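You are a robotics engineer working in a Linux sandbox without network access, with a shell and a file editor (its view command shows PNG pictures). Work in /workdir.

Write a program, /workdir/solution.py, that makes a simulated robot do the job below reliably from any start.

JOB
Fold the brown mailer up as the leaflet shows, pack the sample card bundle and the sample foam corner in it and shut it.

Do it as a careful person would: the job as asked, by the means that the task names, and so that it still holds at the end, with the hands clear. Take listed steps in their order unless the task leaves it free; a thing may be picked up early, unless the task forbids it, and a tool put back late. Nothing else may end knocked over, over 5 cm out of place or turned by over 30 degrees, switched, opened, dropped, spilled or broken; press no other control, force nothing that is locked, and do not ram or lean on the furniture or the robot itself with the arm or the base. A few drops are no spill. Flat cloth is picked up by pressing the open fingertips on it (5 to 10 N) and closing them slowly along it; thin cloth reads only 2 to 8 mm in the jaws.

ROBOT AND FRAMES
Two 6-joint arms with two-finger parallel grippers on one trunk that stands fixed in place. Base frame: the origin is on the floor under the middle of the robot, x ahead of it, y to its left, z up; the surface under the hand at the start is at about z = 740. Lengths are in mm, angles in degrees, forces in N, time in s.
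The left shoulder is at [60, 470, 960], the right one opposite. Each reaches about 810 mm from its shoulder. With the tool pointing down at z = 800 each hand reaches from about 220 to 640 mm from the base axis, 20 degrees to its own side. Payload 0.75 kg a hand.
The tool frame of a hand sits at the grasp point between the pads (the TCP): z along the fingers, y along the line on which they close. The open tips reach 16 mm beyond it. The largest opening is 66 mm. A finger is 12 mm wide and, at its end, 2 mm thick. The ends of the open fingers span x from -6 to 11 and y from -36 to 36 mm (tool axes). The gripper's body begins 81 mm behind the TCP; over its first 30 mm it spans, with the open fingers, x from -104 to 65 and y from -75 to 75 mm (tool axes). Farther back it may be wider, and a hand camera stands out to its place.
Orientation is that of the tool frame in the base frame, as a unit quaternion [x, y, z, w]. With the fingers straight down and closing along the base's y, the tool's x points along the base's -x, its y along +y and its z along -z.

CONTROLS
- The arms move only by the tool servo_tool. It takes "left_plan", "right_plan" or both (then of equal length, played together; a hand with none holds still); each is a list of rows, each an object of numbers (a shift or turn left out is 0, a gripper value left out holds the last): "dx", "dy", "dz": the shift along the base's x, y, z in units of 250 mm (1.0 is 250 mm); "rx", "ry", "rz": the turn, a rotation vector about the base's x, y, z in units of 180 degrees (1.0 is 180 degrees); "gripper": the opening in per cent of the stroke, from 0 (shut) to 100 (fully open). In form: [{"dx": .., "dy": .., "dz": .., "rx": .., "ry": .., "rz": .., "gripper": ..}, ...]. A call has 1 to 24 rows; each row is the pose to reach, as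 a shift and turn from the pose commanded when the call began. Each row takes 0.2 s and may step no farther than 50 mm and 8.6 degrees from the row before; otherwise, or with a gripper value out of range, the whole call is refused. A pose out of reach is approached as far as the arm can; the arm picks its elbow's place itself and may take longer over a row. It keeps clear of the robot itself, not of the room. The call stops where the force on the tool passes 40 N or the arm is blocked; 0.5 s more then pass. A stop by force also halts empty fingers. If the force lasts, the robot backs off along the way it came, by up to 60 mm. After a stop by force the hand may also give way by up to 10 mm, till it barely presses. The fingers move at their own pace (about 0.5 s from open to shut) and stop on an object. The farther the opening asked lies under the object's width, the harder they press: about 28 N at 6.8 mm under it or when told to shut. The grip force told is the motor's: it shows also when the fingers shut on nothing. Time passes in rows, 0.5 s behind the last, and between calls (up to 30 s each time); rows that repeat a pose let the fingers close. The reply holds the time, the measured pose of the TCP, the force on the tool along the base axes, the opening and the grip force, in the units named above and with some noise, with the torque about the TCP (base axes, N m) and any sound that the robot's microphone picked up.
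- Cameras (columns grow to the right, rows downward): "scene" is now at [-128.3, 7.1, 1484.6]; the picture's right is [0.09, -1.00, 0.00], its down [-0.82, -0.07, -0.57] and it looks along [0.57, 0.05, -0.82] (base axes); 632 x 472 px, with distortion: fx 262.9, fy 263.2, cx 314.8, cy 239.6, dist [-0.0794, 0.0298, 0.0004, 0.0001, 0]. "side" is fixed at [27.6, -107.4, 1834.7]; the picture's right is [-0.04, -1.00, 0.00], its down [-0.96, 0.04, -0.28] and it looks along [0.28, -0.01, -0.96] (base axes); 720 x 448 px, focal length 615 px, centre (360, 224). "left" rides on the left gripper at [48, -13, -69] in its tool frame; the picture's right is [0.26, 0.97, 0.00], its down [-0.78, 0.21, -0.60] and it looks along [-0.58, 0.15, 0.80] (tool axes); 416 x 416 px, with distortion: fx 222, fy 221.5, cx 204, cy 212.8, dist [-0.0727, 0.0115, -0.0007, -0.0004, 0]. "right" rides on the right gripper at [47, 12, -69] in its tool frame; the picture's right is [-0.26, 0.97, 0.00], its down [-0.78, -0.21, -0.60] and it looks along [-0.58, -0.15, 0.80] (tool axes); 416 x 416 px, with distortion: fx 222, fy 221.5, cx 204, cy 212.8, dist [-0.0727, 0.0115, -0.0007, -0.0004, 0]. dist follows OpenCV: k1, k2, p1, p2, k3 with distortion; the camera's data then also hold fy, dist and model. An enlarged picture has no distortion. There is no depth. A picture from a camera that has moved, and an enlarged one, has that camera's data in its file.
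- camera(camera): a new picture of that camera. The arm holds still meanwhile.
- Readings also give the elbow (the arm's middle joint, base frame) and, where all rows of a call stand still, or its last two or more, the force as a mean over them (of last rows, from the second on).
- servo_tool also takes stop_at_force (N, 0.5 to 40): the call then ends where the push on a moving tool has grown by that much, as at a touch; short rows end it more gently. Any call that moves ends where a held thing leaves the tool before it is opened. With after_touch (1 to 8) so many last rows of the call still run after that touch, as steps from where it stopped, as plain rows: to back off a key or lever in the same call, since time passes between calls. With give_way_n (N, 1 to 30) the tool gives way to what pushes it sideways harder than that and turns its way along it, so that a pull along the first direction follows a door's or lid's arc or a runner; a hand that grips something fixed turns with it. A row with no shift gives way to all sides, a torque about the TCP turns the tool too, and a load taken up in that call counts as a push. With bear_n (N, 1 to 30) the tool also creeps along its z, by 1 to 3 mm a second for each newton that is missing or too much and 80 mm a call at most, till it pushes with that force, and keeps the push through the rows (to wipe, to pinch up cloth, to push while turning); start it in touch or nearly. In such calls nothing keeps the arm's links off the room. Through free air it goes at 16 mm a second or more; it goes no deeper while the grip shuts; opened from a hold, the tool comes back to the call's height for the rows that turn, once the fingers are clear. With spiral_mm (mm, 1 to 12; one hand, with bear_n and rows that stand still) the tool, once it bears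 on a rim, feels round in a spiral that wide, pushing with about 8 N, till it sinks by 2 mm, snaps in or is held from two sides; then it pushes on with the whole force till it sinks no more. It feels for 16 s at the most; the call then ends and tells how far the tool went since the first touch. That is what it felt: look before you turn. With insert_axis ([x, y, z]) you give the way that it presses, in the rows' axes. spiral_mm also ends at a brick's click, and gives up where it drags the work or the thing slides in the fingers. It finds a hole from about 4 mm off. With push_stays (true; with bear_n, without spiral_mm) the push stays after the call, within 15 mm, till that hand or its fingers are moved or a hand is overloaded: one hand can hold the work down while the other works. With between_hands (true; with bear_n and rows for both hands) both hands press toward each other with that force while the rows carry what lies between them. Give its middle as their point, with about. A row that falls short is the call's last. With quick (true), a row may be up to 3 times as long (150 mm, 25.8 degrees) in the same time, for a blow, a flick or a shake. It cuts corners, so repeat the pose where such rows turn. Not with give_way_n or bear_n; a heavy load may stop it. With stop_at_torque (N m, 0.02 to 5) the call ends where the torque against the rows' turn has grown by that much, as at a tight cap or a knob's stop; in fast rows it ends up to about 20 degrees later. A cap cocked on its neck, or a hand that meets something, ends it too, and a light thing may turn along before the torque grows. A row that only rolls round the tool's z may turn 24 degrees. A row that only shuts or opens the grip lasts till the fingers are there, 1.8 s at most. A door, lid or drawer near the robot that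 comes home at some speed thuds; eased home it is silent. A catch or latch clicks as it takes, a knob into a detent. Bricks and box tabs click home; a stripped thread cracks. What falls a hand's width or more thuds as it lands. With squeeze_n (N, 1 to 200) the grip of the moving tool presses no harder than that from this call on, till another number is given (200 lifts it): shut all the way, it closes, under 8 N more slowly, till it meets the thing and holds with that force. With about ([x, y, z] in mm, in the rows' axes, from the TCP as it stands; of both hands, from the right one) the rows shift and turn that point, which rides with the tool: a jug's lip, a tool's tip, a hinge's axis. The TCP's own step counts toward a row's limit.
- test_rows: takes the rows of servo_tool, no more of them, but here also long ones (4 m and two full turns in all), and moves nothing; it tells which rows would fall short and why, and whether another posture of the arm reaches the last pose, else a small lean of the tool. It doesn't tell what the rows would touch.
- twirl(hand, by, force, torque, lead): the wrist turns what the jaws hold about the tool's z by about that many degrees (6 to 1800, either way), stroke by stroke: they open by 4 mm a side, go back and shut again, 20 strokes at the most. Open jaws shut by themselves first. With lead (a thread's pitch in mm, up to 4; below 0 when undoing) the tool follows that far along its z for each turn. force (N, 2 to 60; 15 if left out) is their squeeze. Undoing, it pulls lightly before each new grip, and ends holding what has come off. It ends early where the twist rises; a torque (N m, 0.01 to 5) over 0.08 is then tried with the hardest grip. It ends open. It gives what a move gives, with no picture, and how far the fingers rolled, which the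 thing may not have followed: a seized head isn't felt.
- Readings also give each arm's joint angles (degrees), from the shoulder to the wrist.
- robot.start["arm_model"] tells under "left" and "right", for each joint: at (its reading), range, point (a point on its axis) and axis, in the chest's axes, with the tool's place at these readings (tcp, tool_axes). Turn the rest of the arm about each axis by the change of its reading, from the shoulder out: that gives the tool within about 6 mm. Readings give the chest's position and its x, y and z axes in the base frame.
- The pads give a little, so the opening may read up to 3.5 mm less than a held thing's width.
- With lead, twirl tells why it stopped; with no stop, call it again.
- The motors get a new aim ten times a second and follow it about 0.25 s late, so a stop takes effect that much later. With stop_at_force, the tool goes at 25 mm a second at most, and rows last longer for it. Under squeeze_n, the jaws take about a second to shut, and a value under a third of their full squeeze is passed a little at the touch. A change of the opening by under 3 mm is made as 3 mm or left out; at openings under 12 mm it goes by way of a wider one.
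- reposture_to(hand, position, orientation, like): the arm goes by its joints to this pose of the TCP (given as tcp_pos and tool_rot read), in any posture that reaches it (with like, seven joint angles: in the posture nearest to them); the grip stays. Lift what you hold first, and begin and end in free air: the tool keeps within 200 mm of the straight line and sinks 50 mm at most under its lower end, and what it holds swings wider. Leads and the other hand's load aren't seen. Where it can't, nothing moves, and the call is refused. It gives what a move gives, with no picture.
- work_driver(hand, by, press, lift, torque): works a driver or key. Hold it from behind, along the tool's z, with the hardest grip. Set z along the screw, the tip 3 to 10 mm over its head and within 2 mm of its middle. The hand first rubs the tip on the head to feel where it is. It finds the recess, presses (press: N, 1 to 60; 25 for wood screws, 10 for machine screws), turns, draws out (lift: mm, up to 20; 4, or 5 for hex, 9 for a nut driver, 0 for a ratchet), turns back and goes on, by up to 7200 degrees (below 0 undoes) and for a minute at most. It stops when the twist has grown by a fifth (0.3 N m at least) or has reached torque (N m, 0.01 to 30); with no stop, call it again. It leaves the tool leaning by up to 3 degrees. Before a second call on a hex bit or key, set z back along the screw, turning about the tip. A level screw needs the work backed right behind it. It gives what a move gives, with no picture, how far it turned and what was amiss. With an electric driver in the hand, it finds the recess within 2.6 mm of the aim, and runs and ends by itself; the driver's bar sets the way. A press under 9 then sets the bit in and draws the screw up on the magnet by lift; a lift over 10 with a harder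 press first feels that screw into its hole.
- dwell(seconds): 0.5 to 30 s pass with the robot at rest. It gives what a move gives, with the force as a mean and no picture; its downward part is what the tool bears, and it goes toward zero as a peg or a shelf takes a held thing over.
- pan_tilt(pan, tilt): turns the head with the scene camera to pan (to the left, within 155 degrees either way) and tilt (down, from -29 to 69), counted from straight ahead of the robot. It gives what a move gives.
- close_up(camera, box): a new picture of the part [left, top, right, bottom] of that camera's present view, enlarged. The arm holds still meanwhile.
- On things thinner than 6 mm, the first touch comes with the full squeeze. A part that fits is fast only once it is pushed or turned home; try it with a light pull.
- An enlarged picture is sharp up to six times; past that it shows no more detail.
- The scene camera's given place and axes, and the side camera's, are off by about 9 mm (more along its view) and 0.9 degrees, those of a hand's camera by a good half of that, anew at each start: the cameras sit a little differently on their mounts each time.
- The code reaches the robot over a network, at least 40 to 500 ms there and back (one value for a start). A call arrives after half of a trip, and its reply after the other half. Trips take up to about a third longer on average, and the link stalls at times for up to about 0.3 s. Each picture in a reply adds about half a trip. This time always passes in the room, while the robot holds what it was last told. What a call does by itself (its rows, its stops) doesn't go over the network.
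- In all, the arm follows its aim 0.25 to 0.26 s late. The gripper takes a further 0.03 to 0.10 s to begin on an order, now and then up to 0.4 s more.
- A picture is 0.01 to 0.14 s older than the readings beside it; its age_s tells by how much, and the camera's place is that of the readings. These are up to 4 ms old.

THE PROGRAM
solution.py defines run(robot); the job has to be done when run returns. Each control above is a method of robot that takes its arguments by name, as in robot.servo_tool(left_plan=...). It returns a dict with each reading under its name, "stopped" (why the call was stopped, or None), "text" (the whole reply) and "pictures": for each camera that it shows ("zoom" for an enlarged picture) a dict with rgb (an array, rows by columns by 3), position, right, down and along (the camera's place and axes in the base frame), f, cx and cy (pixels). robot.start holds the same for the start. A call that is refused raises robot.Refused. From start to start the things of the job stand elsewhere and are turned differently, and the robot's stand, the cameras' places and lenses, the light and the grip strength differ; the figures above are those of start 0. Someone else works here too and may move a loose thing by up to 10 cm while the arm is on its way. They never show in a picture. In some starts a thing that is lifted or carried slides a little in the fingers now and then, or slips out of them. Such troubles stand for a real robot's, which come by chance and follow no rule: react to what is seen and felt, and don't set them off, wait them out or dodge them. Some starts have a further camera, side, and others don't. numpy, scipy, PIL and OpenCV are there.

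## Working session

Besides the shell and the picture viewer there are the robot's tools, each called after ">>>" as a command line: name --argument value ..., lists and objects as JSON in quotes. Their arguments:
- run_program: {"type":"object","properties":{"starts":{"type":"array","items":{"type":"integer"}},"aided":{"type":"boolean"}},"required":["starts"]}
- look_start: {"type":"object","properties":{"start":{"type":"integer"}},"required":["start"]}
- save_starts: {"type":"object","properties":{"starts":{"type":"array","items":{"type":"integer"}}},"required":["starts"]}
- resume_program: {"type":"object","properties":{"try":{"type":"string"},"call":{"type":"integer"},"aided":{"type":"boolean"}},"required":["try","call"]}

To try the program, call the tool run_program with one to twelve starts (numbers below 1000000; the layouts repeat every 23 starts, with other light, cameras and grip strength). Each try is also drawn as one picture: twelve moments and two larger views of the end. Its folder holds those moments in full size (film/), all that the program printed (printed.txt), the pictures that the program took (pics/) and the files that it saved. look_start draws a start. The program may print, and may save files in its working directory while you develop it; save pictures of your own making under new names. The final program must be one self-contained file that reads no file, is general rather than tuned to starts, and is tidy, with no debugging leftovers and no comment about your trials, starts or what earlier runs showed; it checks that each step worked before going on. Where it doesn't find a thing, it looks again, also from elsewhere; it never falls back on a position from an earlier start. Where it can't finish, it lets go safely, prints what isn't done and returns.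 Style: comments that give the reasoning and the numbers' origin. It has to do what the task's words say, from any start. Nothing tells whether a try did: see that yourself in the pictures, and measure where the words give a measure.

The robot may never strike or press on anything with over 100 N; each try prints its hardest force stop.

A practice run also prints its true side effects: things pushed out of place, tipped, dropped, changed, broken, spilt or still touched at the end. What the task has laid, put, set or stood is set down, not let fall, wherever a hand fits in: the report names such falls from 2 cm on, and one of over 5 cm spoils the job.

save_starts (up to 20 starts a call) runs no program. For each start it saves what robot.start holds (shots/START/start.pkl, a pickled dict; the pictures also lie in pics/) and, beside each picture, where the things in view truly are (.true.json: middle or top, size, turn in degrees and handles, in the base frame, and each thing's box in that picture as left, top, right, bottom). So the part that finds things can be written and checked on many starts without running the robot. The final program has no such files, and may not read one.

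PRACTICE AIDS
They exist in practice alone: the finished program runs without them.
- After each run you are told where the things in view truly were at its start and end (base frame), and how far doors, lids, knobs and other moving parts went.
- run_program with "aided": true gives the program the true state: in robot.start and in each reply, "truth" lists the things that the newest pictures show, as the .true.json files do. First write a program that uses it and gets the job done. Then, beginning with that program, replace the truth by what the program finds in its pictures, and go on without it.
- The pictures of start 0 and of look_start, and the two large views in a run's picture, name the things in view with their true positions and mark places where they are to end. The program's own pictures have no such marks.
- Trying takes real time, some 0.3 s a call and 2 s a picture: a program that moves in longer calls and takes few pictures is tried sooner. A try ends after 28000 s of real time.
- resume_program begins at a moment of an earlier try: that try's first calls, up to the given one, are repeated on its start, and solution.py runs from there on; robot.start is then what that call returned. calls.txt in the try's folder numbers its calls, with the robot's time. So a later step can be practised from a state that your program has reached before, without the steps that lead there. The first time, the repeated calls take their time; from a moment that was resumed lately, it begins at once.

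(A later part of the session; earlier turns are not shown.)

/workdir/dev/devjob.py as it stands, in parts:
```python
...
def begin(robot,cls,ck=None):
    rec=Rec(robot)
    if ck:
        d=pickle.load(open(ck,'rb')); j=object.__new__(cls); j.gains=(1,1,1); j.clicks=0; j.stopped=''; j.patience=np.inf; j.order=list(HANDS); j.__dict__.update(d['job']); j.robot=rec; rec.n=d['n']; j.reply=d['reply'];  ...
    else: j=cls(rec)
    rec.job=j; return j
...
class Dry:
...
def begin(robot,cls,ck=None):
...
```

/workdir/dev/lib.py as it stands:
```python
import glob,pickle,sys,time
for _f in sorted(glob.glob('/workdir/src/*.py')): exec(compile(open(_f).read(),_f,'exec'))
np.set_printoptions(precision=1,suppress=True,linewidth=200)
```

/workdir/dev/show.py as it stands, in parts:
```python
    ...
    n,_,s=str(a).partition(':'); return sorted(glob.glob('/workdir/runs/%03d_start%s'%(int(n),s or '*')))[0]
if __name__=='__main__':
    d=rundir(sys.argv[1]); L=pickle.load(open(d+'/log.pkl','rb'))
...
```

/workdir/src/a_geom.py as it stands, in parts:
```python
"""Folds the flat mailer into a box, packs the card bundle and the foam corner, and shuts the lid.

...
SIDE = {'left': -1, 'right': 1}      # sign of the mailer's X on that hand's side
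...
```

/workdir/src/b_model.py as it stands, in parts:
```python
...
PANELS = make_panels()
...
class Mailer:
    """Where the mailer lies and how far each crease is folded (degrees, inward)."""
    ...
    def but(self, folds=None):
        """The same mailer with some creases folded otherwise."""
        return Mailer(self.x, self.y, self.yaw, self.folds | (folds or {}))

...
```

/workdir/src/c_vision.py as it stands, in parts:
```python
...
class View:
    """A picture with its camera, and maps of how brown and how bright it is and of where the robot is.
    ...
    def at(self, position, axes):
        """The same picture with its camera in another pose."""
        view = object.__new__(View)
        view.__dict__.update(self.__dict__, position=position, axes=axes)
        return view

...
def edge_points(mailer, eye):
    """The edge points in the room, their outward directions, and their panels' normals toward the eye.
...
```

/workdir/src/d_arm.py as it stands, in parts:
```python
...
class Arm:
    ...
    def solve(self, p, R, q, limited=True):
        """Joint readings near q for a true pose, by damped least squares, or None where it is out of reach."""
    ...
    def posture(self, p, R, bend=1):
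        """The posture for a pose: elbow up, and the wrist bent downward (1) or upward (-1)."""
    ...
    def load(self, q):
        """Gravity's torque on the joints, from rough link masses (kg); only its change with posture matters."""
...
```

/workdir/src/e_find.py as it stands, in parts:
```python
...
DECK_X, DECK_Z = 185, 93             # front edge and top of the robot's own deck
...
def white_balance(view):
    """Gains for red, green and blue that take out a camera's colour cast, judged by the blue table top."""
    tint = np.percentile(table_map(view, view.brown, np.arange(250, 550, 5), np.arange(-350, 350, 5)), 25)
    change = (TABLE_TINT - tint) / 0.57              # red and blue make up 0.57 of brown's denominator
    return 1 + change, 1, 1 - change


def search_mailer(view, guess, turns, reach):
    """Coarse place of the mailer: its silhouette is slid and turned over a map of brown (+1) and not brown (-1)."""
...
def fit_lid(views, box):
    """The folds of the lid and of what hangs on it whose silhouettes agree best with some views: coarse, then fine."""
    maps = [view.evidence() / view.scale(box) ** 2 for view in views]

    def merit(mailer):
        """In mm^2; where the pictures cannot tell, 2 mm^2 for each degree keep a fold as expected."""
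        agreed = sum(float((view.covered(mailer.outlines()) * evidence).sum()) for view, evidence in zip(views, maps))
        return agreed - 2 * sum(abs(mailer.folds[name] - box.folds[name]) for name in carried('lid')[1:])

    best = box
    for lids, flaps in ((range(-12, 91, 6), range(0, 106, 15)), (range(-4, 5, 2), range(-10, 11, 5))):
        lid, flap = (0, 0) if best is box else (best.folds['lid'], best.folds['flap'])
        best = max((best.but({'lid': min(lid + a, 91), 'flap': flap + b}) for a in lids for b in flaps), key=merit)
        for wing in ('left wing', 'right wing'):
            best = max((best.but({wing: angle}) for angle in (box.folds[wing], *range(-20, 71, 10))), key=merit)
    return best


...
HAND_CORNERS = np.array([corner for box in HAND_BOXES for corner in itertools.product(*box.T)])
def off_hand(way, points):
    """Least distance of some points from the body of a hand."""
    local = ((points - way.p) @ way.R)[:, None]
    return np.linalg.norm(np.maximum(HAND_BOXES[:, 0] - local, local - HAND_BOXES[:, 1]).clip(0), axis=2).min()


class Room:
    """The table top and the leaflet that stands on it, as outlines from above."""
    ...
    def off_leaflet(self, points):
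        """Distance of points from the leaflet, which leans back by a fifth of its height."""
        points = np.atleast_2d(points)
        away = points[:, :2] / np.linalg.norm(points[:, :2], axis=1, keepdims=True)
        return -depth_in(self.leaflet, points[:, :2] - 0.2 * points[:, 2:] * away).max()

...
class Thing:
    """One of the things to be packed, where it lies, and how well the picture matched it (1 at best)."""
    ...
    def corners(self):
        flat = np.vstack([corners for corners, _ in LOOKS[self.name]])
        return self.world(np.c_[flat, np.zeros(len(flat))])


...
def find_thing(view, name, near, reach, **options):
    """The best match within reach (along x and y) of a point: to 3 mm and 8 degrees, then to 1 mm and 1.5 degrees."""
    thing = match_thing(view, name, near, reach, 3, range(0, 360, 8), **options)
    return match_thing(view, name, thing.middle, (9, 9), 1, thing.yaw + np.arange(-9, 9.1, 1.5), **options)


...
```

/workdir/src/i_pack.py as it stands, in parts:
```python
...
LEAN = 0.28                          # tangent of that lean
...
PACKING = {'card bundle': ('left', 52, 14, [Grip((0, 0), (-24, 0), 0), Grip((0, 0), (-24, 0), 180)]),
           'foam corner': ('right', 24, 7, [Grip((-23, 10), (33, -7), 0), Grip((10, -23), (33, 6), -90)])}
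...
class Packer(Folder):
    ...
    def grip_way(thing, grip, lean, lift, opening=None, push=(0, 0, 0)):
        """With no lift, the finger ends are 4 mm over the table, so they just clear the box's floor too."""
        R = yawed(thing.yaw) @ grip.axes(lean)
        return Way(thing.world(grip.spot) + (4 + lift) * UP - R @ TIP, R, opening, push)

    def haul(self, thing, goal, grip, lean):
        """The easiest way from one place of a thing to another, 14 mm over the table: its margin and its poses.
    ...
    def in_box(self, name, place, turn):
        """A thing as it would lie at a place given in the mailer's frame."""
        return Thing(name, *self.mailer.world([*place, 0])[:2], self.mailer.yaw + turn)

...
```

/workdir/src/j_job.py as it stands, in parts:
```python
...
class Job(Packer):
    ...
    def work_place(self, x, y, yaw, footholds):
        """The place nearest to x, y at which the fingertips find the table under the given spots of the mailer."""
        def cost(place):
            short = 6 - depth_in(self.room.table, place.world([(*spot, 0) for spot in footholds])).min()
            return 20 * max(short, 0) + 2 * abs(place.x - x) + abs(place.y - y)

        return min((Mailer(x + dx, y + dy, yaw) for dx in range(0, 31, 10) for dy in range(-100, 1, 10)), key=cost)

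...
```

```bash
cd /workdir; cat dev/devjob.py | head -220; cat dev/go.py; cat dev/ed.py; ls shots | head -40
```

```text
from lib import *
import os
SHORT={'front wall':'front','back wall':'back','lid':'lid','tuck flap':'flap'}
for _h in HANDS: SHORT.update({_h+' outer wall':_h+' outer',_h+' wall top':_h+' top',_h+' inner wall':_h+' inner',_h+' front ear':_h+' front ear',_h+' back ear':_h+' back ear',_h+' lid wing':_h+' wing'})
def tfolds(truth): return {SHORT[t['name'][13:]]:t['now'] for t in truth or [] if 'now' in t}
def tpose(truth):
    for t in truth or []:
        if t['name']=='brown mailer': return t['centre'][:2]+[t['yaw'],t['tilt']]
    return []
def ab(n): return ''.join(w[0] for w in n.split()) if ' ' in n else n
def fs(f,lim=1.5): return ' '.join('%s=%.0f'%(ab(k),v) for k,v in sorted(f.items()) if abs(v)>lim)
class Rec:
    def __init__(s,robot): s.robot=robot; s.start=robot.start; s.log=[]; s.n=0; s.truth=None; s.job=None; s.tag=''; s.Refused=robot.Refused
    def __getattr__(s,name):
        f=getattr(s.robot,name)
        def call(**kw):
            r=f(**kw); s.n+=1
            if r.get('stopped'): print('STOP',s.n,r['stopped'])
            if 'sound' in r.get('text','').lower() or 'click' in r.get('text','').lower(): print('HEARD',s.n,r.get('heard','?'+r['text'][-80:]))
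            for c,p in (r.get('pictures') or {}).items():
                if name not in('camera','close_up'): continue
                s.truth=r.get('truth'); p=dict(p); p['truth']=s.truth; p['tag']=s.tag; p['n']=s.n; p['state']={k:v for k,v in s.job.reply.items() if k not in('pictures','text','truth','arm_model')}
                j=s.job; p['scene_error']=j.scene_error; p['gains']=j.gains; p['mailer']=j.mailer and (j.mailer.x,j.mailer.y,j.mailer.yaw,dict(j.mailer.folds)); p['errors']={h:j.arm[h].errors for h in HANDS}; p['guess']=s.__dict__.get('guess'); p['mounts']={h:(j.arm[h].mount.position,j.arm[h].mount.axes,j.arm[h].pose()) for h in HANDS if getattr(j.arm[h],'mount',None)}
                s.log.append((kw.get('camera')+('_zoom' if c=='zoom' else ''),p))
            return r
        return call
def begin(robot,cls,ck=None):
    rec=Rec(robot)
    if ck:
        d=pickle.load(open(ck,'rb')); j=object.__new__(cls); j.gains=(1,1,1); j.clicks=0; j.stopped=''; j.patience=np.inf; j.order=list(HANDS); j.__dict__.update(d['job']); j.robot=rec; rec.n=d['n']; j.reply=d['reply']; [(a.__dict__.setdefault('synced',True),a.__dict__.setdefault('trail',[])) for a in j.arm.values()]
    else: j=cls(rec)
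    rec.job=j; return j
def check(j,name):
    if getattr(j,'dry',0): return
    d={k:v for k,v in j.__dict__.items() if k not in('robot','reply') and not callable(v)}
    o=d['overview'].at(d['overview'].position,d['overview'].axes); d['overview']=o
    for v in [o]+[a.mount for a in j.arm.values() if getattr(a,'mount',None)]:
        for k in ('rgb','bright','brown','robot'): v.__dict__.pop(k,None)
        v.data={k:x for k,x in v.data.items() if k!='rgb'}
    pickle.dump(dict(job=d,n=j.robot.n,reply={k:v for k,v in j.reply.items() if k!='pictures'}),open('ck_%s.pkl'%name,'wb')); isinstance(name,str) and print('CK',name,j.robot.n)
def end(j): pickle.dump(j.robot.log,open('log.pkl','wb'))
def peek(j,tag,P=None,rad=150):
    j.robot.tag=tag
    if P is None: v=j.mailer_view(j.mailer)
    else: v=j.close_up(j.mailer.world(np.array(P)+rad*np.array([[1,0,0],[-1,0,0],[0,1,0],[0,-1,0]])))
    j.robot.tag=''; f=tfolds(j.robot.truth); print(tag,'|',fs(f),tpose(j.robot.truth)); return v,f
def tip(j,h,t=TIP): p,R=j.arm[h].pose(); return j.mailer.local(p+R@t)
def rep(j,h,tag='',t=TIP):
    a=j.arm[h]; p,R=a.pose(a.wanted); print(tag,h[0],'want',j.mailer.local(p+R@t),'at',tip(j,h,t),'F',a.force@j.mailer.axes)
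def at(j,P,R,g=None,t=TIP,F=(0,0,0)):
    R=j.mailer.axes@R; return Way(j.mailer.world(P)-R@t,R,g,j.mailer.axes@F)
class Dry:
    start=None; Refused=Exception
    def dwell(s,**k): return s.job.reply
def dry(j):
    def play(commands,**o):
        for h,p in commands.items():
            a=j.arm[h]; a.command=p[-1][0]; a.q=a.command+a.lag(a.command,0)
            for q,g in p:
                if g is not None: a.opening=g; a.width=max(g,6)
            P,R=a.pose(); z=min((P+R@(TIP+[0,s*a.opening/2,0]))[2] for s in(-1,1)); a.force=np.array([0,0,3*max(0,2-z)])
        return True
    for a in j.arm.values(): a.lag_terms=a.lag_terms*0; a.learn=lambda k:0; a.lead=lambda q,p:0*q
    def reposture(h,p,R,bend=1):
        a=j.arm[h]; q=a.posture(p,R,bend)
        if q is None: raise Failed('reposture %s'%p)
        j.play({h:[(x,None) for x in np.linspace(a.q,q,20)]}); a.wanted=q; a.push=np.zeros(3); a.trim=np.zeros(3); a.synced=True
    j.reposture=reposture
    j.play=play; j.close_up=lambda *a,**k:None; j.picture=lambda *a,**k:None; j.mailer_view=lambda *a,**k:None
    j.fit_mailer=lambda v,g,*a,**k:(g,300,1.0); j.robot.robot.job=j; j.dry=True
_begin=begin
def begin(robot,cls,ck=None):
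    if isinstance(robot,Dry) and not ck:
        robot.start=pickle.load(open('/workdir/shots/12/start.pkl','rb')); j=_begin(robot,cls); j.mailer=Mailer(*eval(os.environ.get('M','387,130,-88')))
        for h,a in j.arm.items(): a.q=a.wanted=a.command=a.solve(REST[h],DOWN,a.q); a.synced=True
        j.prepare=lambda:None
    else: j=_begin(robot,cls,ck)
    if isinstance(robot,Dry): dry(j)
    return j

def trace(j):
    move=j.move; j.robot.moves=[]
    def wrapped(ways,**o):
        q0={h:j.arm[h].q for h in ways}; ok=move(ways,**o)
        for h in ways:
            a=j.arm[h]; p,R,pts,ax=a.chain(a.q)
            j.robot.moves.append(dict(h=h,q=a.q,q0=q0[h],qc=a.command,want=a.wanted,s=a.heading,g=a.load(a.q),F=a.force,T=np.array(j.reply.get(h+'_wrist_torque',[0,0,0])),free=o.get('free',True),J=np.r_[np.cross(ax,p-pts).T,ax.T],R=R,tag=j.robot.tag,n=j.robot.n))
        return ok
    j.move=wrapped
def end(j):
    pickle.dump(j.robot.log,open('log.pkl','wb')); pickle.dump(j.robot.__dict__.get('moves',[]),open('moves.pkl','wb'))
def tf(j,n=None,P=(0,-60,30),r=110):
    j.close_up(j.mailer.world(np.array(P)+r*np.array([[1,0,0],[-1,0,0],[0,1,0],[0,-1,0]]))); f=tfolds(j.robot.truth)
    return f.get(n,np.nan) if n else fs(f)
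def hover(j,h,w,tol=0.8):
    a=j.arm[h]; off=np.zeros(3)
    for k in range(4):
        j.move({h:[Way(w.p+off,w.R,w.opening)]},free=k==0); e=w.p-a.pose()[0]
        if np.abs(e[:2]).max()<tol: break
        off=off+e*[1,1,0]
    return j.mailer.axes.T@off
def relook(j,tag='look'):
    v,f=peek(j,tag); j.mailer=j.fit_mailer(v,j.mailer.but(f))[0]
def wait(j,s): j.take(j.robot.dwell(seconds=s))
def note(j,tag):
    j.robot.tag=tag; j.close_up(j.mailer.world(np.array([[230,0,0],[-230,0,0],[0,200,100],[0,-120,0]]))); j.robot.tag=''
    if getattr(j,'dry',0): return
    s=' '.join('%s%s w%.0f F%s'%(h[0],np.round(j.where(h)).astype(int).tolist(),j.arm[h].width,np.round(j.arm[h].force@j.mailer.axes).astype(int).tolist()) for h in HANDS if j.where(h)[2]<170).replace(', ',',')
    f=tfolds(j.robot.truth); f={k:v for k,v in f.items() if abs(v-j.mailer.folds[k])>4}
    print(' ',tag,s,'|',fs(f,-1),str(tpose(j.robot.truth)).replace('.0','').replace(' ',''),things(j) if tag in('over','pushed') else '')
Hands.note=note
def relook(j,tag='look',dryf=None):
    if getattr(j,'dry',0): j.mailer=j.mailer.but(dryf); return
    j.robot.tag=tag; v=j.mailer_view(j.mailer); j.robot.tag=''; f=tfolds(j.robot.truth); m,c,s=j.fit_mailer(v,j.mailer.but(f),slack=14); j.mailer=m
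    print(tag,'|',fs(f),tpose(j.robot.truth),'fit %.0f %.0f %.1f n%d %.2f'%(m.x,m.y,m.yaw,c,s))
def fold(j,**f):
    j.mailer=j.mailer.but({k.replace('_',' '):v for k,v in f.items()})

def need(j,name,lo,hi=999):
    if getattr(j,'dry',0): return
    v=tfolds(j.robot.truth).get(name)
    if v is not None and not lo<=v<=hi: raise Failed('%s=%.0f'%(name,v))

def resync(j):
    if getattr(j,'dry',0):
        for a in j.arm.values(): a.synced=True
        return
    L=pickle.load(open('/workdir/runs/051_start12/ck_ri.pkl','rb'))['job']['arm']
    for h in HANDS: j.arm[h].lag_terms=L[h].lag_terms; j.arm[h].lag_doubt=L[h].lag_doubt; j.reposture(h,REST[h],DOWN)
def foot(j,h,tag):
    j.robot.tag=tag; j.close_up(j.mailer.world(np.array([[150,0,0],[-150,0,0],[0,100,100],[0,-80,0]]))); j.robot.tag=''
    if getattr(j,'dry',0): return
    f=tfolds(j.robot.truth); o,t,i=[f.get(h+' '+n,np.nan) for n in('outer','top','inner')]; a=np.radians(np.cumsum([o,t,i])); L=np.array([63.1,6.8,65.3])
    s=' '.join('%s%s w%.1f F%s'%(k[0],np.round(j.where(k)).astype(int).tolist(),j.arm[k].width,np.round(j.arm[k].force@j.mailer.axes).astype(int).tolist()) for k in HANDS).replace(', ',',')
    print(' ',tag,s,'g%.0f'%j.reply[h+'_grip_force'],'| %.1f %.1f %.1f foot u%.1f z%.1f'%(o,t,i,93.2+L@np.cos(a),1.5+L@np.sin(a)),'b%.0f f%.0f'%(f.get('back',np.nan),f.get('front',np.nan)),str(tpose(j.robot.truth)).replace('.0','').replace(' ',''))
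Hands.foot=foot

def say(j,*a): print('   ',*[np.round(x,2) if isinstance(x,(float,np.floating)) else x for x in a])
Arms.say=say
def things(j):
    out=''
    for t in j.robot.truth or []:
        if t['name'].startswith('sample'): out+=' %s%s yaw%.0f t%.0f'%(t['name'][7],np.round(j.mailer.local(np.array(t['centre'])-TABLE)).astype(int).tolist(),wrap(t['yaw']-j.mailer.yaw),t.get('tilt',0))
    return out
_look=Cell.look
def devlook(j,expected=None,measure=()):
    if getattr(j,'dry',0): j.mailer=j.mailer.but(expected); return
    j.robot.tag='look:'+','.join(measure); g=j.mailer.but(expected); j.robot.guess=(g.x,g.y,g.yaw,dict(g.folds)); v=_look(j,expected,measure); j.robot.tag=''
    f=tfolds(j.robot.truth); m=j.mailer; tp=tpose(j.robot.truth)
    s=' '.join('%s=%.0f/%.0f'%(ab(k),m.folds[k],f.get(k,np.nan)) for k in measure)
    bad=' '.join('%s=%.0f/%.0f'%(ab(k),m.folds[k],f[k]) for k in f if k not in measure and abs(f[k]-m.folds[k])>9)
    print('#%d look %.0f %.0f %.0f'%(j.robot.n,m.x,m.y,m.yaw),'(%+.0f %+.0f %+.0f t%.0f)'%(m.x-tp[0],m.y-tp[1],wrap(m.yaw-tp[2]),tp[3]) if tp else '',s,bad and '~ '+bad)
    if getattr(j,'cheat',0): j.mailer=m.but({k:f[k] for k in measure if k in f})
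    check(j,j.robot.n)
    return v
Cell.look=devlook

_survey=Job.survey_lid
def devsurvey(j,e):
    v=_survey(j,e); f=tfolds(j.robot.truth); print('    true',fs({n:f[n] for n in carried('lid') if n in f},-1)); check(j,j.robot.n); return v
Job.survey_lid=devsurvey

_take=Arms.take
def devtake(j,r): j.reply=r; return _take(j,r)
Arms.take=devtake
_init=Arms.__init__
def devinit(j,robot): _init(j,robot); j.reply=robot.start
Arms.__init__=devinit
Cell.mailer_view=lambda j,m:j.close_up(np.vstack(m.outlines()))
Hands.wait=lambda j,s:j.take(j.robot.dwell(seconds=s))
from devjob import *
from coll import *
import traceback
def go(robot,ck=None,first=None,last=None,cheat=True,notes=True,setup=None):
    if ck: ck='/workdir/runs/%s/ck_%s.pkl'%tuple(ck.split(':'))
    j=begin(robot,Job,ck); D=getattr(j,'dry',0); j.cheat=cheat
    out=sys.stdout
    if not D: sys.stdout=open('notes.txt','w',buffering=1)
    if not notes: j.note=lambda t:0; j.foot=lambda h,t:0
    if D:
        st=int(os.environ.get('ST',12)); watch(j,os.environ.get('PAN','') or False)
        L=glob.glob('/workdir/runs/084_start%d/log.pkl'%st)
        if L: p=[p for k,p in pickle.load(open(L[0],'rb')) if p['tag']=='all'][0]; v=View(p).moved(p['scene_error'])
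        else: v=View(pickle.load(open('/workdir/shots/%d/start.pkl'%st,'rb'))['pictures']['scene'])
        v=View(v.data,white_balance(v)).at(v.position,v.axes); m0=search_mailer(v,Mailer(350,0,0),range(0,360,4),260)
        j.room=Room(v,m0); T={n:find_thing(v,n,np.array([450,0,0]),(230,540)) for n in PACKING}
        if not ck: j.mailer=m0
        j.confirm=lambda:0; j.look_among=lambda o,m:(j.look(o[0]),o[0])[1]; j.is_flush=lambda v:True; j.survey_lid=lambda e:drysurvey(j,e); j.find=lambda n:T[n]; j.hand_view=lambda h:0; j.holds=lambda n:True; j.say=lambda *a:(a[0] in('park','load','TROUBLE')) and say(j,*a)
        import lib; lib.find_thing=lambda v,n,*a,**k:T[n]
        sd=j.set_down
        def set_down(t,*a): T[t.name]=t; return sd(t,*a)
        j.set_down=set_down
    if setup: setup(j)
    S=[(n,f) for n,_,f in j.steps()]; names=[n for n,_ in S]
    if ck and not first: first=names[names.index(ck.split('ck_')[1][:-4])+1]
    try:
        for n,f in S[names.index(first or 'cal'):names.index(last or 'shut')+1]:
            f(); check(j,n)
            if D: print('==',n)
            if n=='shut': print('DONE',file=out)
    except Failed as e: print('FAILED',e); print('FAILED',e,file=out); D or j.back_off()
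    except Exception: traceback.print_exc(file=out)
    finally: sys.stdout=out; end(j)
    return j
def drysurvey(j,e):
    j.swing(right=j.way([265, -10, 300], aim([-0.15, 0, -1], [1, 0, 0]), OPEN)); j.rest('right'); f=dict(e)
    if e.get('left wing',0)>90: f['flap']=64
    if not e: f.update(lid=4,flap=30)
    if 'flap' in e:
        j.nshut=getattr(j,'nshut',0)+1; f.update([{},dict(lid=45,flap=30),dict(lid=78,flap=92),dict(lid=90)][j.nshut])
    j.mailer=j.mailer.but(f); print('survey',f)
def guard(j):
    f=j.fold_front_ear
    def g(h):
        f(h); v=tf(j,'front',(0,-70,30),100); print('   front after ear',v,tf.__globals__['fs'](tfolds(j.robot.truth)))
        if v<74 or tfolds(j.robot.truth).get(h+' front ear',90)<60: raise Failed('front %.0f'%v)
    if not getattr(j,'dry',0): j.fold_front_ear=g
def pick_ck(robot,cks):
    """Chooses among checkpoints 'try:ck' the one whose joint readings fit robot.start."""
    def dist(c):
        r=pickle.load(open('/workdir/runs/%s/ck_%s.pkl'%tuple(c.split(':')),'rb'))['reply']
        return sum(np.abs(np.array(r[h+'_joint angles'])-robot.start[h+'_joint angles']).sum() for h in HANDS)+abs(r['time']-robot.start['time'])/10
    return min(cks,key=dist)
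def multi(robot,jobs,**k):
    c=pick_ck(robot,list(jobs)); print('ck',c); return go(robot,c,*jobs[c],cheat=False,**k)
def sub(p,old,new):
    p='/workdir/'+p; s=open(p).read(); assert s.count(old)==1,(p,old,s.count(old)); open(p,'w').write(s.replace(old,new))
def span(p,a,b,new):
    p='/workdir/'+p; s=open(p).read(); i=s.index(a); k=s.index(b,i) if b else len(s); open(p,'w').write(s[:i]+new+s[k:])
A,B,C,D,E,F,G,H,I,J=['src/'+n+'.py' for n in 'a_geom b_model c_vision d_arm e_find f_cell g_hands h_fold i_pack j_job'.split()]
0
1
10
100
11
12
1234
13
14
15
16
17
18
19
2
20
21
22
3
4
5
5678
6
7
8
9
90001
```

```bash
cd /workdir; cat > dev/haultest.py <<'E'
from go import *
def setup(st):
    r=Dry(); j=begin(r,Job)
    v=View(pickle.load(open('/workdir/shots/%d/start.pkl'%st,'rb'))['pictures']['scene'])
    v=View(v.data,white_balance(v)).at(v.position,v.axes); m0=search_mailer(v,Mailer(350,0,0),range(0,360,4),260)
    j.room=Room(v,m0); T={n:find_thing(v,n,np.array([450,0,0]),(230,540)) for n in PACKING}
    j.for_front = j.work_place(395, 10, -90, [(-232, -26), (232, -26), (-125, -95), (125, -95)])
    j.for_box = j.work_place(345, j.for_front.y, -90, [(-235, 0), (235, 0)])
    up={n:90 for n in PANELS if n not in('base','lid','flap','left wing','right wing')}
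    j.mailer=j.for_box.but(up|{'lid':4}); return j,T
def parts(j,hand,ways):
    arm=j.arm[hand]; near=edge_points(j.mailer,j.overview.position)[0][::3]; q=arm.posture(ways[0].p,ways[0].R); out=[]
    for way in ways:
        q=None if q is None else arm.solve(way.p,way.R,q)
        if q is None: return 'unreachable'
        a=np.degrees(q); corners = way.p + HAND_CORNERS @ way.R.T
        out.append([j.room.off_leaflet(corners)-8,(corners[:, ::2] - [DECK_X, DECK_Z]).max(1).min()-8,off_hand(way,near)-14,abs(a[4])-8,a[2]-35,152-a[2],170-np.abs(a[[3,5]]).max()])
    return np.round(np.array(out)).astype(int)
if __name__=='__main__':
    j,T=setup(14)
    print(j.room.leaflet, j.room.table, j.for_box.x,j.for_box.y)
    name='foam corner'; hand,_,_,grips=PACKING[name]
    for thing in (Thing(name,412,-426,9),Thing(name,410,-400,-151)):
        for grip in grips:
            beside=j.in_box(name,(200,0),grip.turn); m,ways=j.haul(thing,beside,grip,LEAN)
            print(thing.middle,thing.yaw,grip.turn,m); p=parts(j,hand,ways); print(p if isinstance(p,str) else p.min(0), '' if isinstance(p,str) else p.argmin(0), len(ways))
E
cd dev; python3 haultest.py
```

```text
[[ 655. -280.]
 [ 675. -200.]
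 [ 835. -200.]
 [ 845. -230.]
 [ 845. -505.]
 [ 805. -510.]
 [ 790. -510.]
 [ 665. -490.]
 [ 655. -485.]] [[ 227.9  444.9]
 [ 235.2 -677.5]
 [ 868.6 -673.4]
 [ 861.2  449. ]] 345 10
[ 412. -426.    0.] 9 0 -16.702644720208703
[140  30 -12  24  70  28  62] [11 32 28 32 16  0 32] 33
[ 412. -426.    0.] 9 -90 -4.994460422801108
[96 10 -2 23 67 36 66] [ 0 21 17 21  0 21 21] 22
[ 410. -400.    0.] -151 0 -4.564836313483046
[166  30  -3  24  78  34  62] [0 7 7 6 7 1 7] 8
[ 410. -400.    0.] -151 -90 -20.016666666666666
[131  10 -14   6  62  16  27] [20 41 29  0 25  0  0] 42
```

```bash
cd /workdir/dev; cat > /tmp/t1.py <<'E'
from haultest import *
j,T=setup(14)
base=j.mailer
for name in PACKING:
    hand,_,_,grips=PACKING[name]
    for grip in grips:
        for X,Y in ((200,0),(200,-10),(215,0),(215,-10),(230,0),(230,-10),(245,0)):
            row=[]
            for lid,back,w in ((-6,90,0),(4,90,0),(14,90,0),(14,93,10),(22,90,0)):
                j.mailer=base.but({'lid':lid,'back':back,'left wing':w,'right wing':w})
                b=j.in_box(name,(SIDE[hand]*X,Y),grip.turn); g=j.in_box(name,grip.place,grip.turn)
                p=parts(j,hand,[j.grip_way(b,grip,LEAN,l) for l in (0,14,40,60,84)])
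                pg=parts(j,hand,[j.grip_way(g,grip,LEAN,l) for l in (0,14,40,60,84)])
                row.append((p.min(0)[2],pg.min(0)[2]))
            print(name,grip.turn,X,Y,'deck',p.min(0)[1],'wrist',p.min(0)[3],'mailer',[(int(a),int(b)) for a,b in row])
E
PYTHONPATH=. python3 /tmp/t1.py; cd ..; grep -h "load \|park " runs/1[01]*/notes.txt | sort | uniq -c | sort -k5 | head -70
```

```text
      1     load card bundle -1.01
      1     load foam corner -1.36
      1     load foam corner -1.51
      1     load card bundle -1.76
      1     load foam corner -1.78
      1     load foam corner -15.04
      1     load foam corner -16.16
      1     load foam corner -18.43
      1     load foam corner -18.54
      1     load foam corner -19.16
      1     load foam corner -2.09
      1     load foam corner -2.26
      1     load foam corner -2.42
      1     load foam corner -2.44
      1     load foam corner -2.47
      1     load card bundle -2.8
      1     load card bundle -2.84
      1     load foam corner -3.09
      1     load foam corner -3.62
      1     load foam corner -4.32
      1     load foam corner -4.73
      1     load foam corner -5.0
      1     load foam corner -5.74
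      1     load card bundle -7.35
      1     load card bundle -7.42
      1     load card bundle -7.46
      1     load card bundle -7.48
      1     load card bundle -7.58
      1     load card bundle -7.79
      1     park card bundle -8.31 [330. 240.   0.] 0.28
      1     park card bundle -8.38 [330. 240.   0.] 0.28
      1     park card bundle -8.42 [330. 240.   0.] 0.28
      1     park card bundle -8.44 [330. 240.   0.] 0.28
      1     park card bundle -8.54 [330. 240.   0.] 0.28
      1     park card bundle -8.75 [330. 240.   0.] 0.28
      1     load foam corner 0.25
      1     load card bundle 1.06
      1     load card bundle 1.86
      6     park foam corner 10 [ 370. -360.    0.] 0.28
      1     park foam corner 10 [ 370. -440.    0.] 0.28
     11     park foam corner 10 [ 410. -360.    0.] 0.28
     17     park card bundle 10 [370. 400.   0.] 0.28
     11     park card bundle 10 [370. 440.   0.] 0.28
      3     park card bundle 10 [410. 400.   0.] 0.28
     10     park card bundle 10 [410. 440.   0.] 0.28
      4     park card bundle 10 [450. 440.   0.] 0.28
      3     park card bundle 10 [530. 320.   0.] 0.28
      2     park card bundle 10 [530. 400.   0.] 0.28
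      1     load foam corner 10.0
      1     load foam corner 10.07
      1     load card bundle 10.49
      1     load foam corner 10.61
      1     load foam corner 10.71
      1     load foam corner 11.3
      1     load foam corner 12.04
      1     load foam corner 12.11
      1     load foam corner 12.13
      1     load card bundle 12.29
      1     load foam corner 12.33
      1     load foam corner 12.42
      1     load foam corner 12.64
      1     load foam corner 12.78
      1     load foam corner 12.85
      1     load foam corner 12.97
      1     load foam corner 12.98
      1     load foam corner 13.09
      1     load foam corner 13.3
      1     load foam corner 13.33
      1     load foam corner 13.76
      1     load foam corner 14.26Traceback (most recent call last):
  File "/tmp/t1.py", line 1, in <module>
    from haultest import *
  File "/workdir/dev/haultest.py", line 1, in <module>
    from go import *
  File "/workdir/dev/go.py", line 1, in <module>
    from devjob import *
  File "/workdir/dev/devjob.py", line 1, in <module>
    from lib import *
  File "/workdir/dev/lib.py", line 2, in <module>
    for _f in sorted(glob.glob('/workdir/src/*.py')): exec(compile(open(_f).read(),_f,'exec'))
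                                                      ~~~~^^^^^^^^^^^^^^^^^^^^^^^^^^^^^^^^^^^^
  File "/workdir/src/a_geom.py", line 21, in <module>
    import cv2
ModuleNotFoundError: No module named 'cv2'
```

```bash
cd /workdir/dev; echo $PYTHONPATH; PYTHONPATH=.:$PYTHONPATH python3 /tmp/t1.py
```

```text
card bundle 0 200 0 deck 20 wrist 17 mailer [(24, 5), (21, -3), (19, -14), (12, -14), (16, -14)]
card bundle 0 200 -10 deck 10 wrist 16 mailer [(25, 5), (25, -3), (20, -14), (20, -14), (19, -14)]
card bundle 0 215 0 deck 20 wrist 15 mailer [(36, 5), (35, -3), (28, -14), (12, -14), (17, -14)]
card bundle 0 215 -10 deck 10 wrist 15 mailer [(37, 5), (37, -3), (35, -14), (22, -14), (27, -14)]
card bundle 0 230 0 deck 20 wrist 13 mailer [(50, 5), (46, -3), (32, -14), (18, -14), (22, -14)]
card bundle 0 230 -10 deck 10 wrist 13 mailer [(50, 5), (50, -3), (41, -14), (26, -14), (31, -14)]
card bundle 0 245 0 deck 20 wrist 12 mailer [(61, 5), (52, -3), (40, -14), (28, -14), (31, -14)]
card bundle 180 200 0 deck 20 wrist 17 mailer [(24, 5), (21, -3), (19, -14), (12, -14), (16, -14)]
card bundle 180 200 -10 deck 10 wrist 16 mailer [(25, 5), (25, -3), (20, -14), (20, -14), (19, -14)]
card bundle 180 215 0 deck 20 wrist 15 mailer [(36, 5), (35, -3), (28, -14), (12, -14), (17, -14)]
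card bundle 180 215 -10 deck 10 wrist 15 mailer [(37, 5), (37, -3), (35, -14), (22, -14), (27, -14)]
card bundle 180 230 0 deck 20 wrist 13 mailer [(50, 5), (46, -3), (32, -14), (18, -14), (22, -14)]
card bundle 180 230 -10 deck 10 wrist 13 mailer [(50, 5), (50, -3), (41, -14), (26, -14), (31, -14)]
card bundle 180 245 0 deck 20 wrist 12 mailer [(61, 5), (52, -3), (40, -14), (28, -14), (31, -14)]
foam corner 0 200 0 deck 30 wrist 22 mailer [(3, 8), (-4, -5), (-4, -14), (-3, -14), (-4, -14)]
foam corner 0 200 -10 deck 20 wrist 22 mailer [(11, 8), (2, -5), (-4, -14), (-3, -14), (-4, -14)]
foam corner 0 215 0 deck 30 wrist 20 mailer [(14, 8), (11, -5), (11, -14), (2, -14), (5, -14)]
foam corner 0 215 -10 deck 20 wrist 20 mailer [(19, 8), (14, -5), (11, -14), (12, -14), (11, -14)]
foam corner 0 230 0 deck 30 wrist 19 mailer [(28, 8), (26, -5), (18, -14), (3, -14), (6, -14)]
foam corner 0 230 -10 deck 20 wrist 18 mailer [(30, 8), (28, -5), (26, -14), (13, -14), (16, -14)]
foam corner 0 245 0 deck 30 wrist 17 mailer [(42, 8), (34, -5), (20, -14), (5, -14), (10, -14)]
foam corner -90 200 0 deck 10 wrist 21 mailer [(13, 1), (10, 0), (-1, -14), (-3, -14), (-4, -14)]
foam corner -90 200 -10 deck 0 wrist 21 mailer [(15, 1), (15, 0), (6, -14), (-3, -14), (-2, -14)]
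foam corner -90 215 0 deck 10 wrist 19 mailer [(19, 1), (19, 0), (12, -14), (12, -14), (11, -14)]
foam corner -90 215 -10 deck 0 wrist 19 mailer [(21, 1), (21, 0), (17, -14), (12, -14), (12, -14)]
foam corner -90 230 0 deck 10 wrist 18 mailer [(30, 1), (30, 0), (27, -14), (22, -14), (26, -14)]
foam corner -90 230 -10 deck 0 wrist 17 mailer [(32, 1), (32, 0), (30, -14), (27, -14), (26, -14)]
foam corner -90 245 0 deck 10 wrist 16 mailer [(43, 1), (43, 0), (39, -14), (23, -14), (29, -14)]
```

```bash
cd /workdir; grep -l "park card bundle -8" runs/1*/notes.txt; grep -h "load \|park " runs/11[2-5]*/notes.txt | awk '{print $1,$2,$3,int($4/3)*3}' | sort | uniq -c; cat src/h_fold.py | head -300
```

```text
runs/114_start10/notes.txt
      6 load card bundle -6
      5 load card bundle 0
      2 load card bundle 12
      8 load card bundle 15
      6 load card bundle 3
     15 load card bundle 6
      2 load card bundle 9
      2 load foam corner -15
      3 load foam corner -18
      6 load foam corner -3
      7 load foam corner 0
     12 load foam corner 12
      3 load foam corner 3
      3 load foam corner 6
      6 load foam corner 9
      6 park card bundle -6
      1 park card bundle 6
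     33 park card bundle 9
      2 park foam corner 0
      4 park foam corner 6
     13 park foam corner 9
# ---------------------------------------------------------------- folding
def flank(hand):
    """The hand leaning so far outward that the finger's flank, not its end, bears on a double wall."""
    return aim([-1.3 * SIDE[hand], 0.1, -1], [0, -1, 0])


def lid_spot(hand, lid, flap, reach):
    """The place on the outside of the flap (reach > 0) or of the lid (reach < 0), counted from their crease.

    The lid is 109.5 mm long and hinges on the upright back wall, 64.4 mm above the table.
    """
    a, b = np.radians([lid, lid + flap * (reach > 0)])
    return np.array([SIDE[hand] * 15, HALF_Y - 109.5 * np.sin(a) - reach * np.sin(b) + BOARD / 2 * np.cos(b),
                     64.4 + 109.5 * np.cos(a) + reach * np.cos(b) + BOARD / 2 * np.sin(b)])


class Folder(Hands):
    """The single folding moves. Each begins and ends in free air unless it says that it holds something."""

    def handles(self, goal):
        """For each hand a spot and an orientation to slide the mailer by: easy here and at the goal, and far apart."""
        folds, ends, options = self.mailer.folds, (self.mailer, goal), []
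        for hand, s in SIDE.items():
            # A spot will do as long as the creases named with it are still flat.
            spots = ((30, 15, []), (70, 15, [f'{hand} front ear', f'{hand} back ear']),
                     (125, -15, [f'{hand} outer']), (125, 35, [f'{hand} outer']),
                     (195, 0, [f'{hand} outer', f'{hand} inner']),
                     (115, 85, ['back']), (60, 88, ['back']), (55, 170, ['back']))
            leaning = [aim([0.1, 0.45 * s, -1], camera) for camera in ([0, -s, 0], [-1, 0, 0])]
            choices = [((s * x, y, 5), R) for x, y, creases in spots
                       if all(abs(folds[name]) < 8 for name in creases) for R in leaning]
            if self.mailer.rolled(hand):
                choices = [((s * 75, -24, 65), self.mailer.axes @ flank(hand))]
            options.append([(self.comfort(hand, [self.handle_way(m, *choice, -10) for m in ends], ends), choice)
                            for choice in choices])

        def merit(pair):
            """The hands need 120 mm between them, and the farther apart they are, the better they turn the mailer."""
            (left_margin, left), (right_margin, right) = pair
            apart = min((m.world(left[0]) - m.world(right[0]))[1] for m in ends)
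            margins = np.array([left_margin, right_margin, (apart - 120) / 2])
            return (np.minimum(margins, 10) + 2 * np.minimum(margins, 0)).sum() + 0.04 * min(apart, 260)

        return [choice for _, choice in max(itertools.product(*options), key=merit)]

    def handle_way(self, mailer, spot, R, lift=0, push=(0, 0, 0)):
        """A hand on a double wall turns with the mailer; a fingertip on a flat panel need not."""
        if spot[2] > 5:
            R = yawed(mailer.yaw - self.mailer.yaw) @ R
        return Way(mailer.world(spot) + lift * UP - R @ TIP, R, 0, push)

    def drag(self, goal):
        """Slides the mailer toward a place with both hands, turning it by 40 degrees at most, and looks at it."""
        start = self.mailer
        goal = start.toward(goal, min(1, 40 / max(abs(wrap(goal.yaw - start.yaw)), 1)))
        handles = dict(zip(HANDS, self.handles(goal)))
        self.say('drag', *[h[0] for h in handles.values()])

        def at(hand, mailer, lift=0, push=(0, 0, 0)):
            return self.handle_way(mailer, *handles[hand], lift, push)

        self.swing(**{hand: at(hand, start, 105) for hand in HANDS})
        self.move({hand: [at(hand, start, 11)] for hand in HANDS})
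        for hand in HANDS:
            self.press(hand, at(hand, start, 0, -13 * UP))
        along = {hand: at(hand, goal).p - at(hand, start).p for hand in HANDS}
        parts = np.linspace(0, 1, 2 + int(max(map(np.linalg.norm, along.values())) / 9))[1:]
        # The soft arms are led by the 3 N that the sliding takes under a push of 13 N.
        push = {hand: 3 * way / max(np.linalg.norm(way), 15) - 13 * UP for hand, way in along.items()}
        self.move({hand: [at(hand, start.toward(goal, part), 0, push[hand]) for part in parts] for hand in HANDS},
                  free=False)
        for hand in HANDS:
            self.shift(hand, 15 * UP, step=6, free=False)
        self.move({hand: [at(hand, goal, 105)] for hand in HANDS})
        self.rest(*HANDS)
        self.mailer = goal
        self.look()

    def place(self, goal, within=12):
        """Slides the mailer until it is near a place; after a pull that fell short, the next one aims beyond it."""
        target = goal
        for _ in range(6):
            now = self.mailer
            if now.off(goal) < within:
                return
            if now.off(goal) < 20 and now.off(target) < 20:
                target = Mailer(goal.x + (target.x - now.x) / 2, goal.y + (target.y - now.y) / 2, goal.yaw)
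            self.drag(target)
        if self.mailer.off(goal) > 2 * within:
            raise Failed('the mailer could not be slid into place')

    def grip_at(self, crease, outward, camera):
        """Makes poses with one fingertip at a crease, or inset from it, and the hand tilted up from the other."""
        crease, outward = np.array([*crease, 4.0]), np.array([*outward, 0.0])

        def grip(tilt, opening, width=None, inset=0, lift=0, force=0):
            R = rot(np.cross(outward, UP), tilt) @ aim(-UP, camera)
            tip = finger(R, -outward, width or opening)
            return self.way(crease - inset * outward + lift * UP, R, opening, tip, -force * UP)

        return grip

    def land(self, hand, grip, inset, force, clear=0.8):
        """Stands the inner fingertip on its spot with the outer one clear degrees off the table; returns that tilt.

        The board is 3 mm thick, which is 2.6 degrees across the open hand, so the level is found by touch.
        """
        arm = self.arm[hand]
        inward = self.mailer.axes.T @ (grip(0, OPEN, inset=1).p - grip(0, OPEN).p)
        spot = self.mailer.local(grip(0, OPEN, inset=inset).p + grip(0, OPEN).R @ TIP) + OPEN / 2 * inward

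        def tips():
            return [self.where(hand, finger(arm.pose()[1], self.mailer.axes @ inward * s, OPEN)) for s in (1, -1)]

        # The probing is done 4 mm farther out, where the outer finger is sure to find the table.
        self.swing(**{hand: grip(-2, OPEN, inset=inset - 4, lift=100)})
        self.settle(hand, grip(2, OPEN, inset=inset - 4, lift=12))
        self.press(hand, grip(2, OPEN, inset=inset - 4, force=14))
        board = tips()[0]
        self.touch(hand, grip(-6, OPEN, inset=inset - 4, force=9))
        wanted = np.clip(np.degrees((tips()[1][2] - board[2]) / OPEN) + clear, -2.8, -1)
        level, miss = wanted, (spot - board) @ inward - 4
        for _ in range(4):
            arm.trim = arm.trim + self.mailer.axes @ inward * miss
            self.touch(hand, grip(level + 1, OPEN, inset=inset, lift=8))
            self.press(hand, grip(level, OPEN, inset=inset, force=force))
            inner, outer = tips()
            miss, tilt = (spot - inner) @ inward, np.degrees((outer[2] - inner[2]) / OPEN)
            self.say('landed', inner - spot, tilt, wanted, arm.force)
            if tilt > wanted + 1.4:                  # the outer finger stands on the board's edge
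                spot, miss = spot - 1.5 * inward, miss - 1.5
                continue
            level += wanted - tilt
            if abs(miss) < 1.8:                      # the jaws are 3 mm wider than the panel
                break
        return level

    def first_lift(self, hand, grip, span, tilt, force=21):
        """Tilts a flat panel up: one fingertip stands on its crease, the other takes its free edge, span mm away.

        Only the friction of the inner fingertip holds against the squeeze, so that is limited to 0.6 of the push.
        """
        while tilt > 25 and self.comfort(hand, [grip(tilt + 3, OPEN)]) == -np.inf:
            tilt -= 3
        level, shut = self.land(hand, grip, 1, force), span - 14
        self.touch(hand, *[grip(level, shut, (OPEN + span) / 2, inset=1, force=force)] * 2,
                   steady=True, squeeze_n=0.6 * force)
        held = self.arm[hand].width
        self.say('bitten', held, self.reply[hand + '_grip_force'], self.arm[hand].force)
        if held > span - 11:                         # else the jaws have slid over the edge
            self.touch(hand, grip(tilt, shut, held, force=0.75 * force), turn=6)
            self.say('tilted', self.arm[hand].width, self.reply[hand + '_grip_force'], self.arm[hand].force)
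            # Leaning by over 40 degrees, a fingertip catches in the board and would carry it off.
            self.touch(hand, grip(25, shut, held, force=12), turn=6)
        self.shift(hand, 0 * UP, OPEN, free=False, squeeze_n=200)
        self.shift(hand, 10 * UP, free=False)
        self.go(hand, grip(25, OPEN, lift=110))

    def hook_lid(self):
        """One finger slides under the lifted wing and raises the lid far enough for the hand to get behind it."""
        def at(X, angle, lean=44, lift=0):
            # The tip keeps to the lower half of the gap under the wing; on the table it would jam.
            height = lift + (BOARD / 2 if angle else 0.25 * min(self.mailer.folds['left wing'], 22))
            a = np.radians(angle)
            R = rot([1, 0, 0], 0.4 * angle) @ aim([np.tan(np.radians(lean)), 0, -1], [0, 1, 0])
            # The wing is widest 122 mm from the back wall's crease, about which the whole lid turns.
            point = [X, HALF_Y + 122 * np.cos(a), height + 122 * np.sin(a)]
            return self.way(point, R, 40, finger(R, [-1, 0, 0], 40))

        self.swing(left=at(-200, 0, lift=95))
        self.go('left', at(-160, 0, lift=10))
        self.touch('left', at(-150, 0), at(-108, 0), step=9)
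        self.note('under')
        self.touch('left', at(-98, 8, 48), at(-92, 20, 55), at(-90, 35, 60), at(-90, 57, 60), step=9)
        self.note('hooked')
        self.touch('left', at(-92, 32, 60), at(-125, 12, 52), step=14)
        self.go('left', at(-190, 14, 52), at(-220, 14, 52, 70))

    def fold_back(self):
        """The shut fingers go under the raised lid from the side and push the back wall over to 128 degrees.

        They slide down the lid onto the wall itself as it rises, or the lid's own crease would give instead.
        """
        def at(angle, radius, toward_wrist, X=-56, force=0):
            a = np.radians(angle)
            point = [X, HALF_Y + radius * np.cos(a), BOARD / 2 + radius * np.sin(a)]
            push = force * np.array([0, -np.sin(a), np.cos(a)])
            return self.way(point, aim(-np.array(toward_wrist), -UP), 0, push=push)

        # The hand lies as flat as its body allows, to pass between the table and the lid.
        low, flat, steep = (-0.75, 0.38, 0.55), (-0.85, 0.45, 0.28), (-0.65, 0.55, 0.52)
        self.swing(left=at(29, 220, low, -150))
        self.go('left', at(8, 190, low, -115))
        self.touch('left', at(8.3, 177, low, -66), step=10)
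        self.note('in')
        self.touch('left', at(20, 172, flat), at(33, 150, flat), at(45, 110, flat, force=1), at(58, 82, flat, force=1),
                   at(70, 68, flat, -50, 2), step=12)
        self.note('70')
        self.touch('left', at(85, 55, steep, -25, 3), at(100, 52, steep, -5, 4), at(114, 50, steep, 0, 6),
                   at(128, 50, steep, 0, 10))
        self.note('over')
        self.touch('left', at(110, 51, steep, 0), at(85, 55, steep, -20), at(52, 60, steep), step=12)
        self.go('left', at(45, 150, steep, -200))

    def raise_front(self, hand):
        """Shuts the hand over the lifted wall, whose edge rides up the outer finger; True if it did."""
        grip = self.grip_at((SIDE[hand] * 48, -HALF_Y), (0, -1), [SIDE[hand], 0, 0])
        self.swing(**{hand: grip(-1, OPEN, inset=3, lift=110)})
        self.settle(hand, grip(-1, OPEN, inset=3, lift=45))
        self.press(hand, grip(-1, OPEN, inset=3, force=10))
        self.touch(hand, *[grip(-1, opening, inset=3, force=10) for opening in (58, 50, 40, 30, 20, 12)])
        self.note('shut %.0f' % self.reply[hand + '_grip_force'])
        stood = self.arm[hand].width < 25
        if stood:
            self.touch(hand, grip(15, 12, inset=3, force=10))
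        self.touch(hand, grip(0, 60, inset=6, lift=8), step=10)
        self.go(hand, grip(0, 60, inset=6, lift=100))
        return stood

    def overfold_front(self, hand):
        """The shut fingertips lead the front wall over to 154 degrees, from where it springs back to nearly upright."""
        s = SIDE[hand]
        R = aim([-0.1 * s, 0.28, -1], [s, 0, 0])

        def at(angle, radius=50, force=0):
            a = np.radians(angle)
            point = [35 * s, -HALF_Y - radius * np.cos(a), BOARD / 2 + radius * np.sin(a)]
            return self.way(point, R, 0, push=force * np.array([0, np.sin(a), np.cos(a)]))

        self.swing(**{hand: at(60, 140)})
        self.go(hand, at(50, 100), at(29, 64))
        self.touch(hand, at(33, 54), at(45, 42, 1), at(70, 42, 1), at(100, 47, 3), at(130, force=5), step=8)
        self.note('130')
        self.touch(hand, at(143, force=13), at(154, force=24), step=3)
        self.note('152')
        self.touch(hand, at(140), at(110), at(80), at(60), step=14)
        self.go(hand, at(70, 140))

    def sweep_front_ear(self, hand):
        """Leads the ear past a right angle with one finger's inner face, low down, or the wall would fold instead."""
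        s = SIDE[hand]

        def at(angle, radius=40, z=10, opening=34):
            a, roll = np.radians([angle, np.clip(angle, -30, 90)])
            ahead = np.array([-s * np.sin(roll), np.cos(roll), 0])
            lean = np.interp(angle, [45, 95, 115], [0.14, 0, -0.15])
            R = aim([0, lean, -1], [s * np.cos(roll), np.sin(roll), 0])
            point = [s * (90 + radius * np.cos(a)), radius * np.sin(a) - HALF_Y, z]
            return self.way(point, R, opening, finger(R, -ahead, opening))

        # The ear hangs outward by up to 50 degrees, so the finger comes down beyond that.
        self.swing(**{hand: at(-62, 42, 110, 50)})
        self.go(hand, at(-62, 42, 14, 50), step=20)
        self.touch(hand, *[at(angle) for angle in (-30, 0, 30, 60, 90, 112)], step=7, turn=7)
        self.note('112')
        self.touch(hand, at(90), at(65), at(42), step=12, turn=8)
        self.go(hand, at(42, 40, 85))

    def pinch_front_ear(self, hand):
        """One finger takes the ear on round while the other backs the wall, which would keep any outward bend."""
        s = SIDE[hand]
        R = aim([-0.2 * s, 0, -1], [s, 0, 0])

        def at(angle, radius, behind, z=34):
            a = np.radians(angle)
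            opening = radius * np.sin(a) + behind
            point = [s * (90 + radius * np.cos(a)), radius * np.sin(a) - HALF_Y, z]
            return self.way(point, R, opening, finger(R, [0, 1, 0], opening))

        # The wall leans out by up to 19 mm at its top; the finger keeps clear of that until it is behind the wall.
        self.go(hand, at(10, 42, 26, 85), at(10, 42, 26), step=25)
        self.follow(hand, at(50, 34, 26), at(80, 32, 26), at(97, 32, 24))
        self.note('97')
        self.follow(hand, at(104, 32, 8), at(130, 32, 4))
        self.note('130')
        self.arm[hand].trim = self.arm[hand].trim / 2
        # 11 mm are the two boards and the wedge of a fold of 170 degrees, which springs back to a right angle.
        self.touch(hand, at(150, 33, 2), *[at(163, 34, 1)] * 3, step=7)
        self.note('pinched')
        self.arm[hand].trim = np.zeros(3)
        self.touch(hand, at(150, 33, 2), at(125, 32, 4), at(95, 32, 6), at(60, 36, 14), step=10)
        self.go(hand, at(55, 40, 14, 130))

    def fold_front_ear(self, hand):
        self.sweep_front_ear(hand)
        self.pinch_front_ear(hand)

    def fold_back_ear(self, hand):
        """The shut fingertips get under the ear of the leaning back wall and lead it round to 150 degrees."""
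        s, ear = SIDE[hand], f'{hand} back ear'

        def at(angle, radius=42, up=18, lift=0):
            # Close to the wall's foot, a push has little leverage to fold the wall instead.
            point = self.mailer.but({ear: angle}).on(ear, s * (90 + radius), HALF_Y + up)
            late = np.interp(angle, [90, 160], [0, 1])
            return self.way(point + lift * UP, aim([-s * (0.8 - 0.45 * late), 0.12 * late, -1], [s, 0, 0]), 0)

        def beside(X, Y, z):
            return self.way([s * X, Y, z], aim([-s * 0.8, 0, -1], [s, 0, 0]), 0)
```

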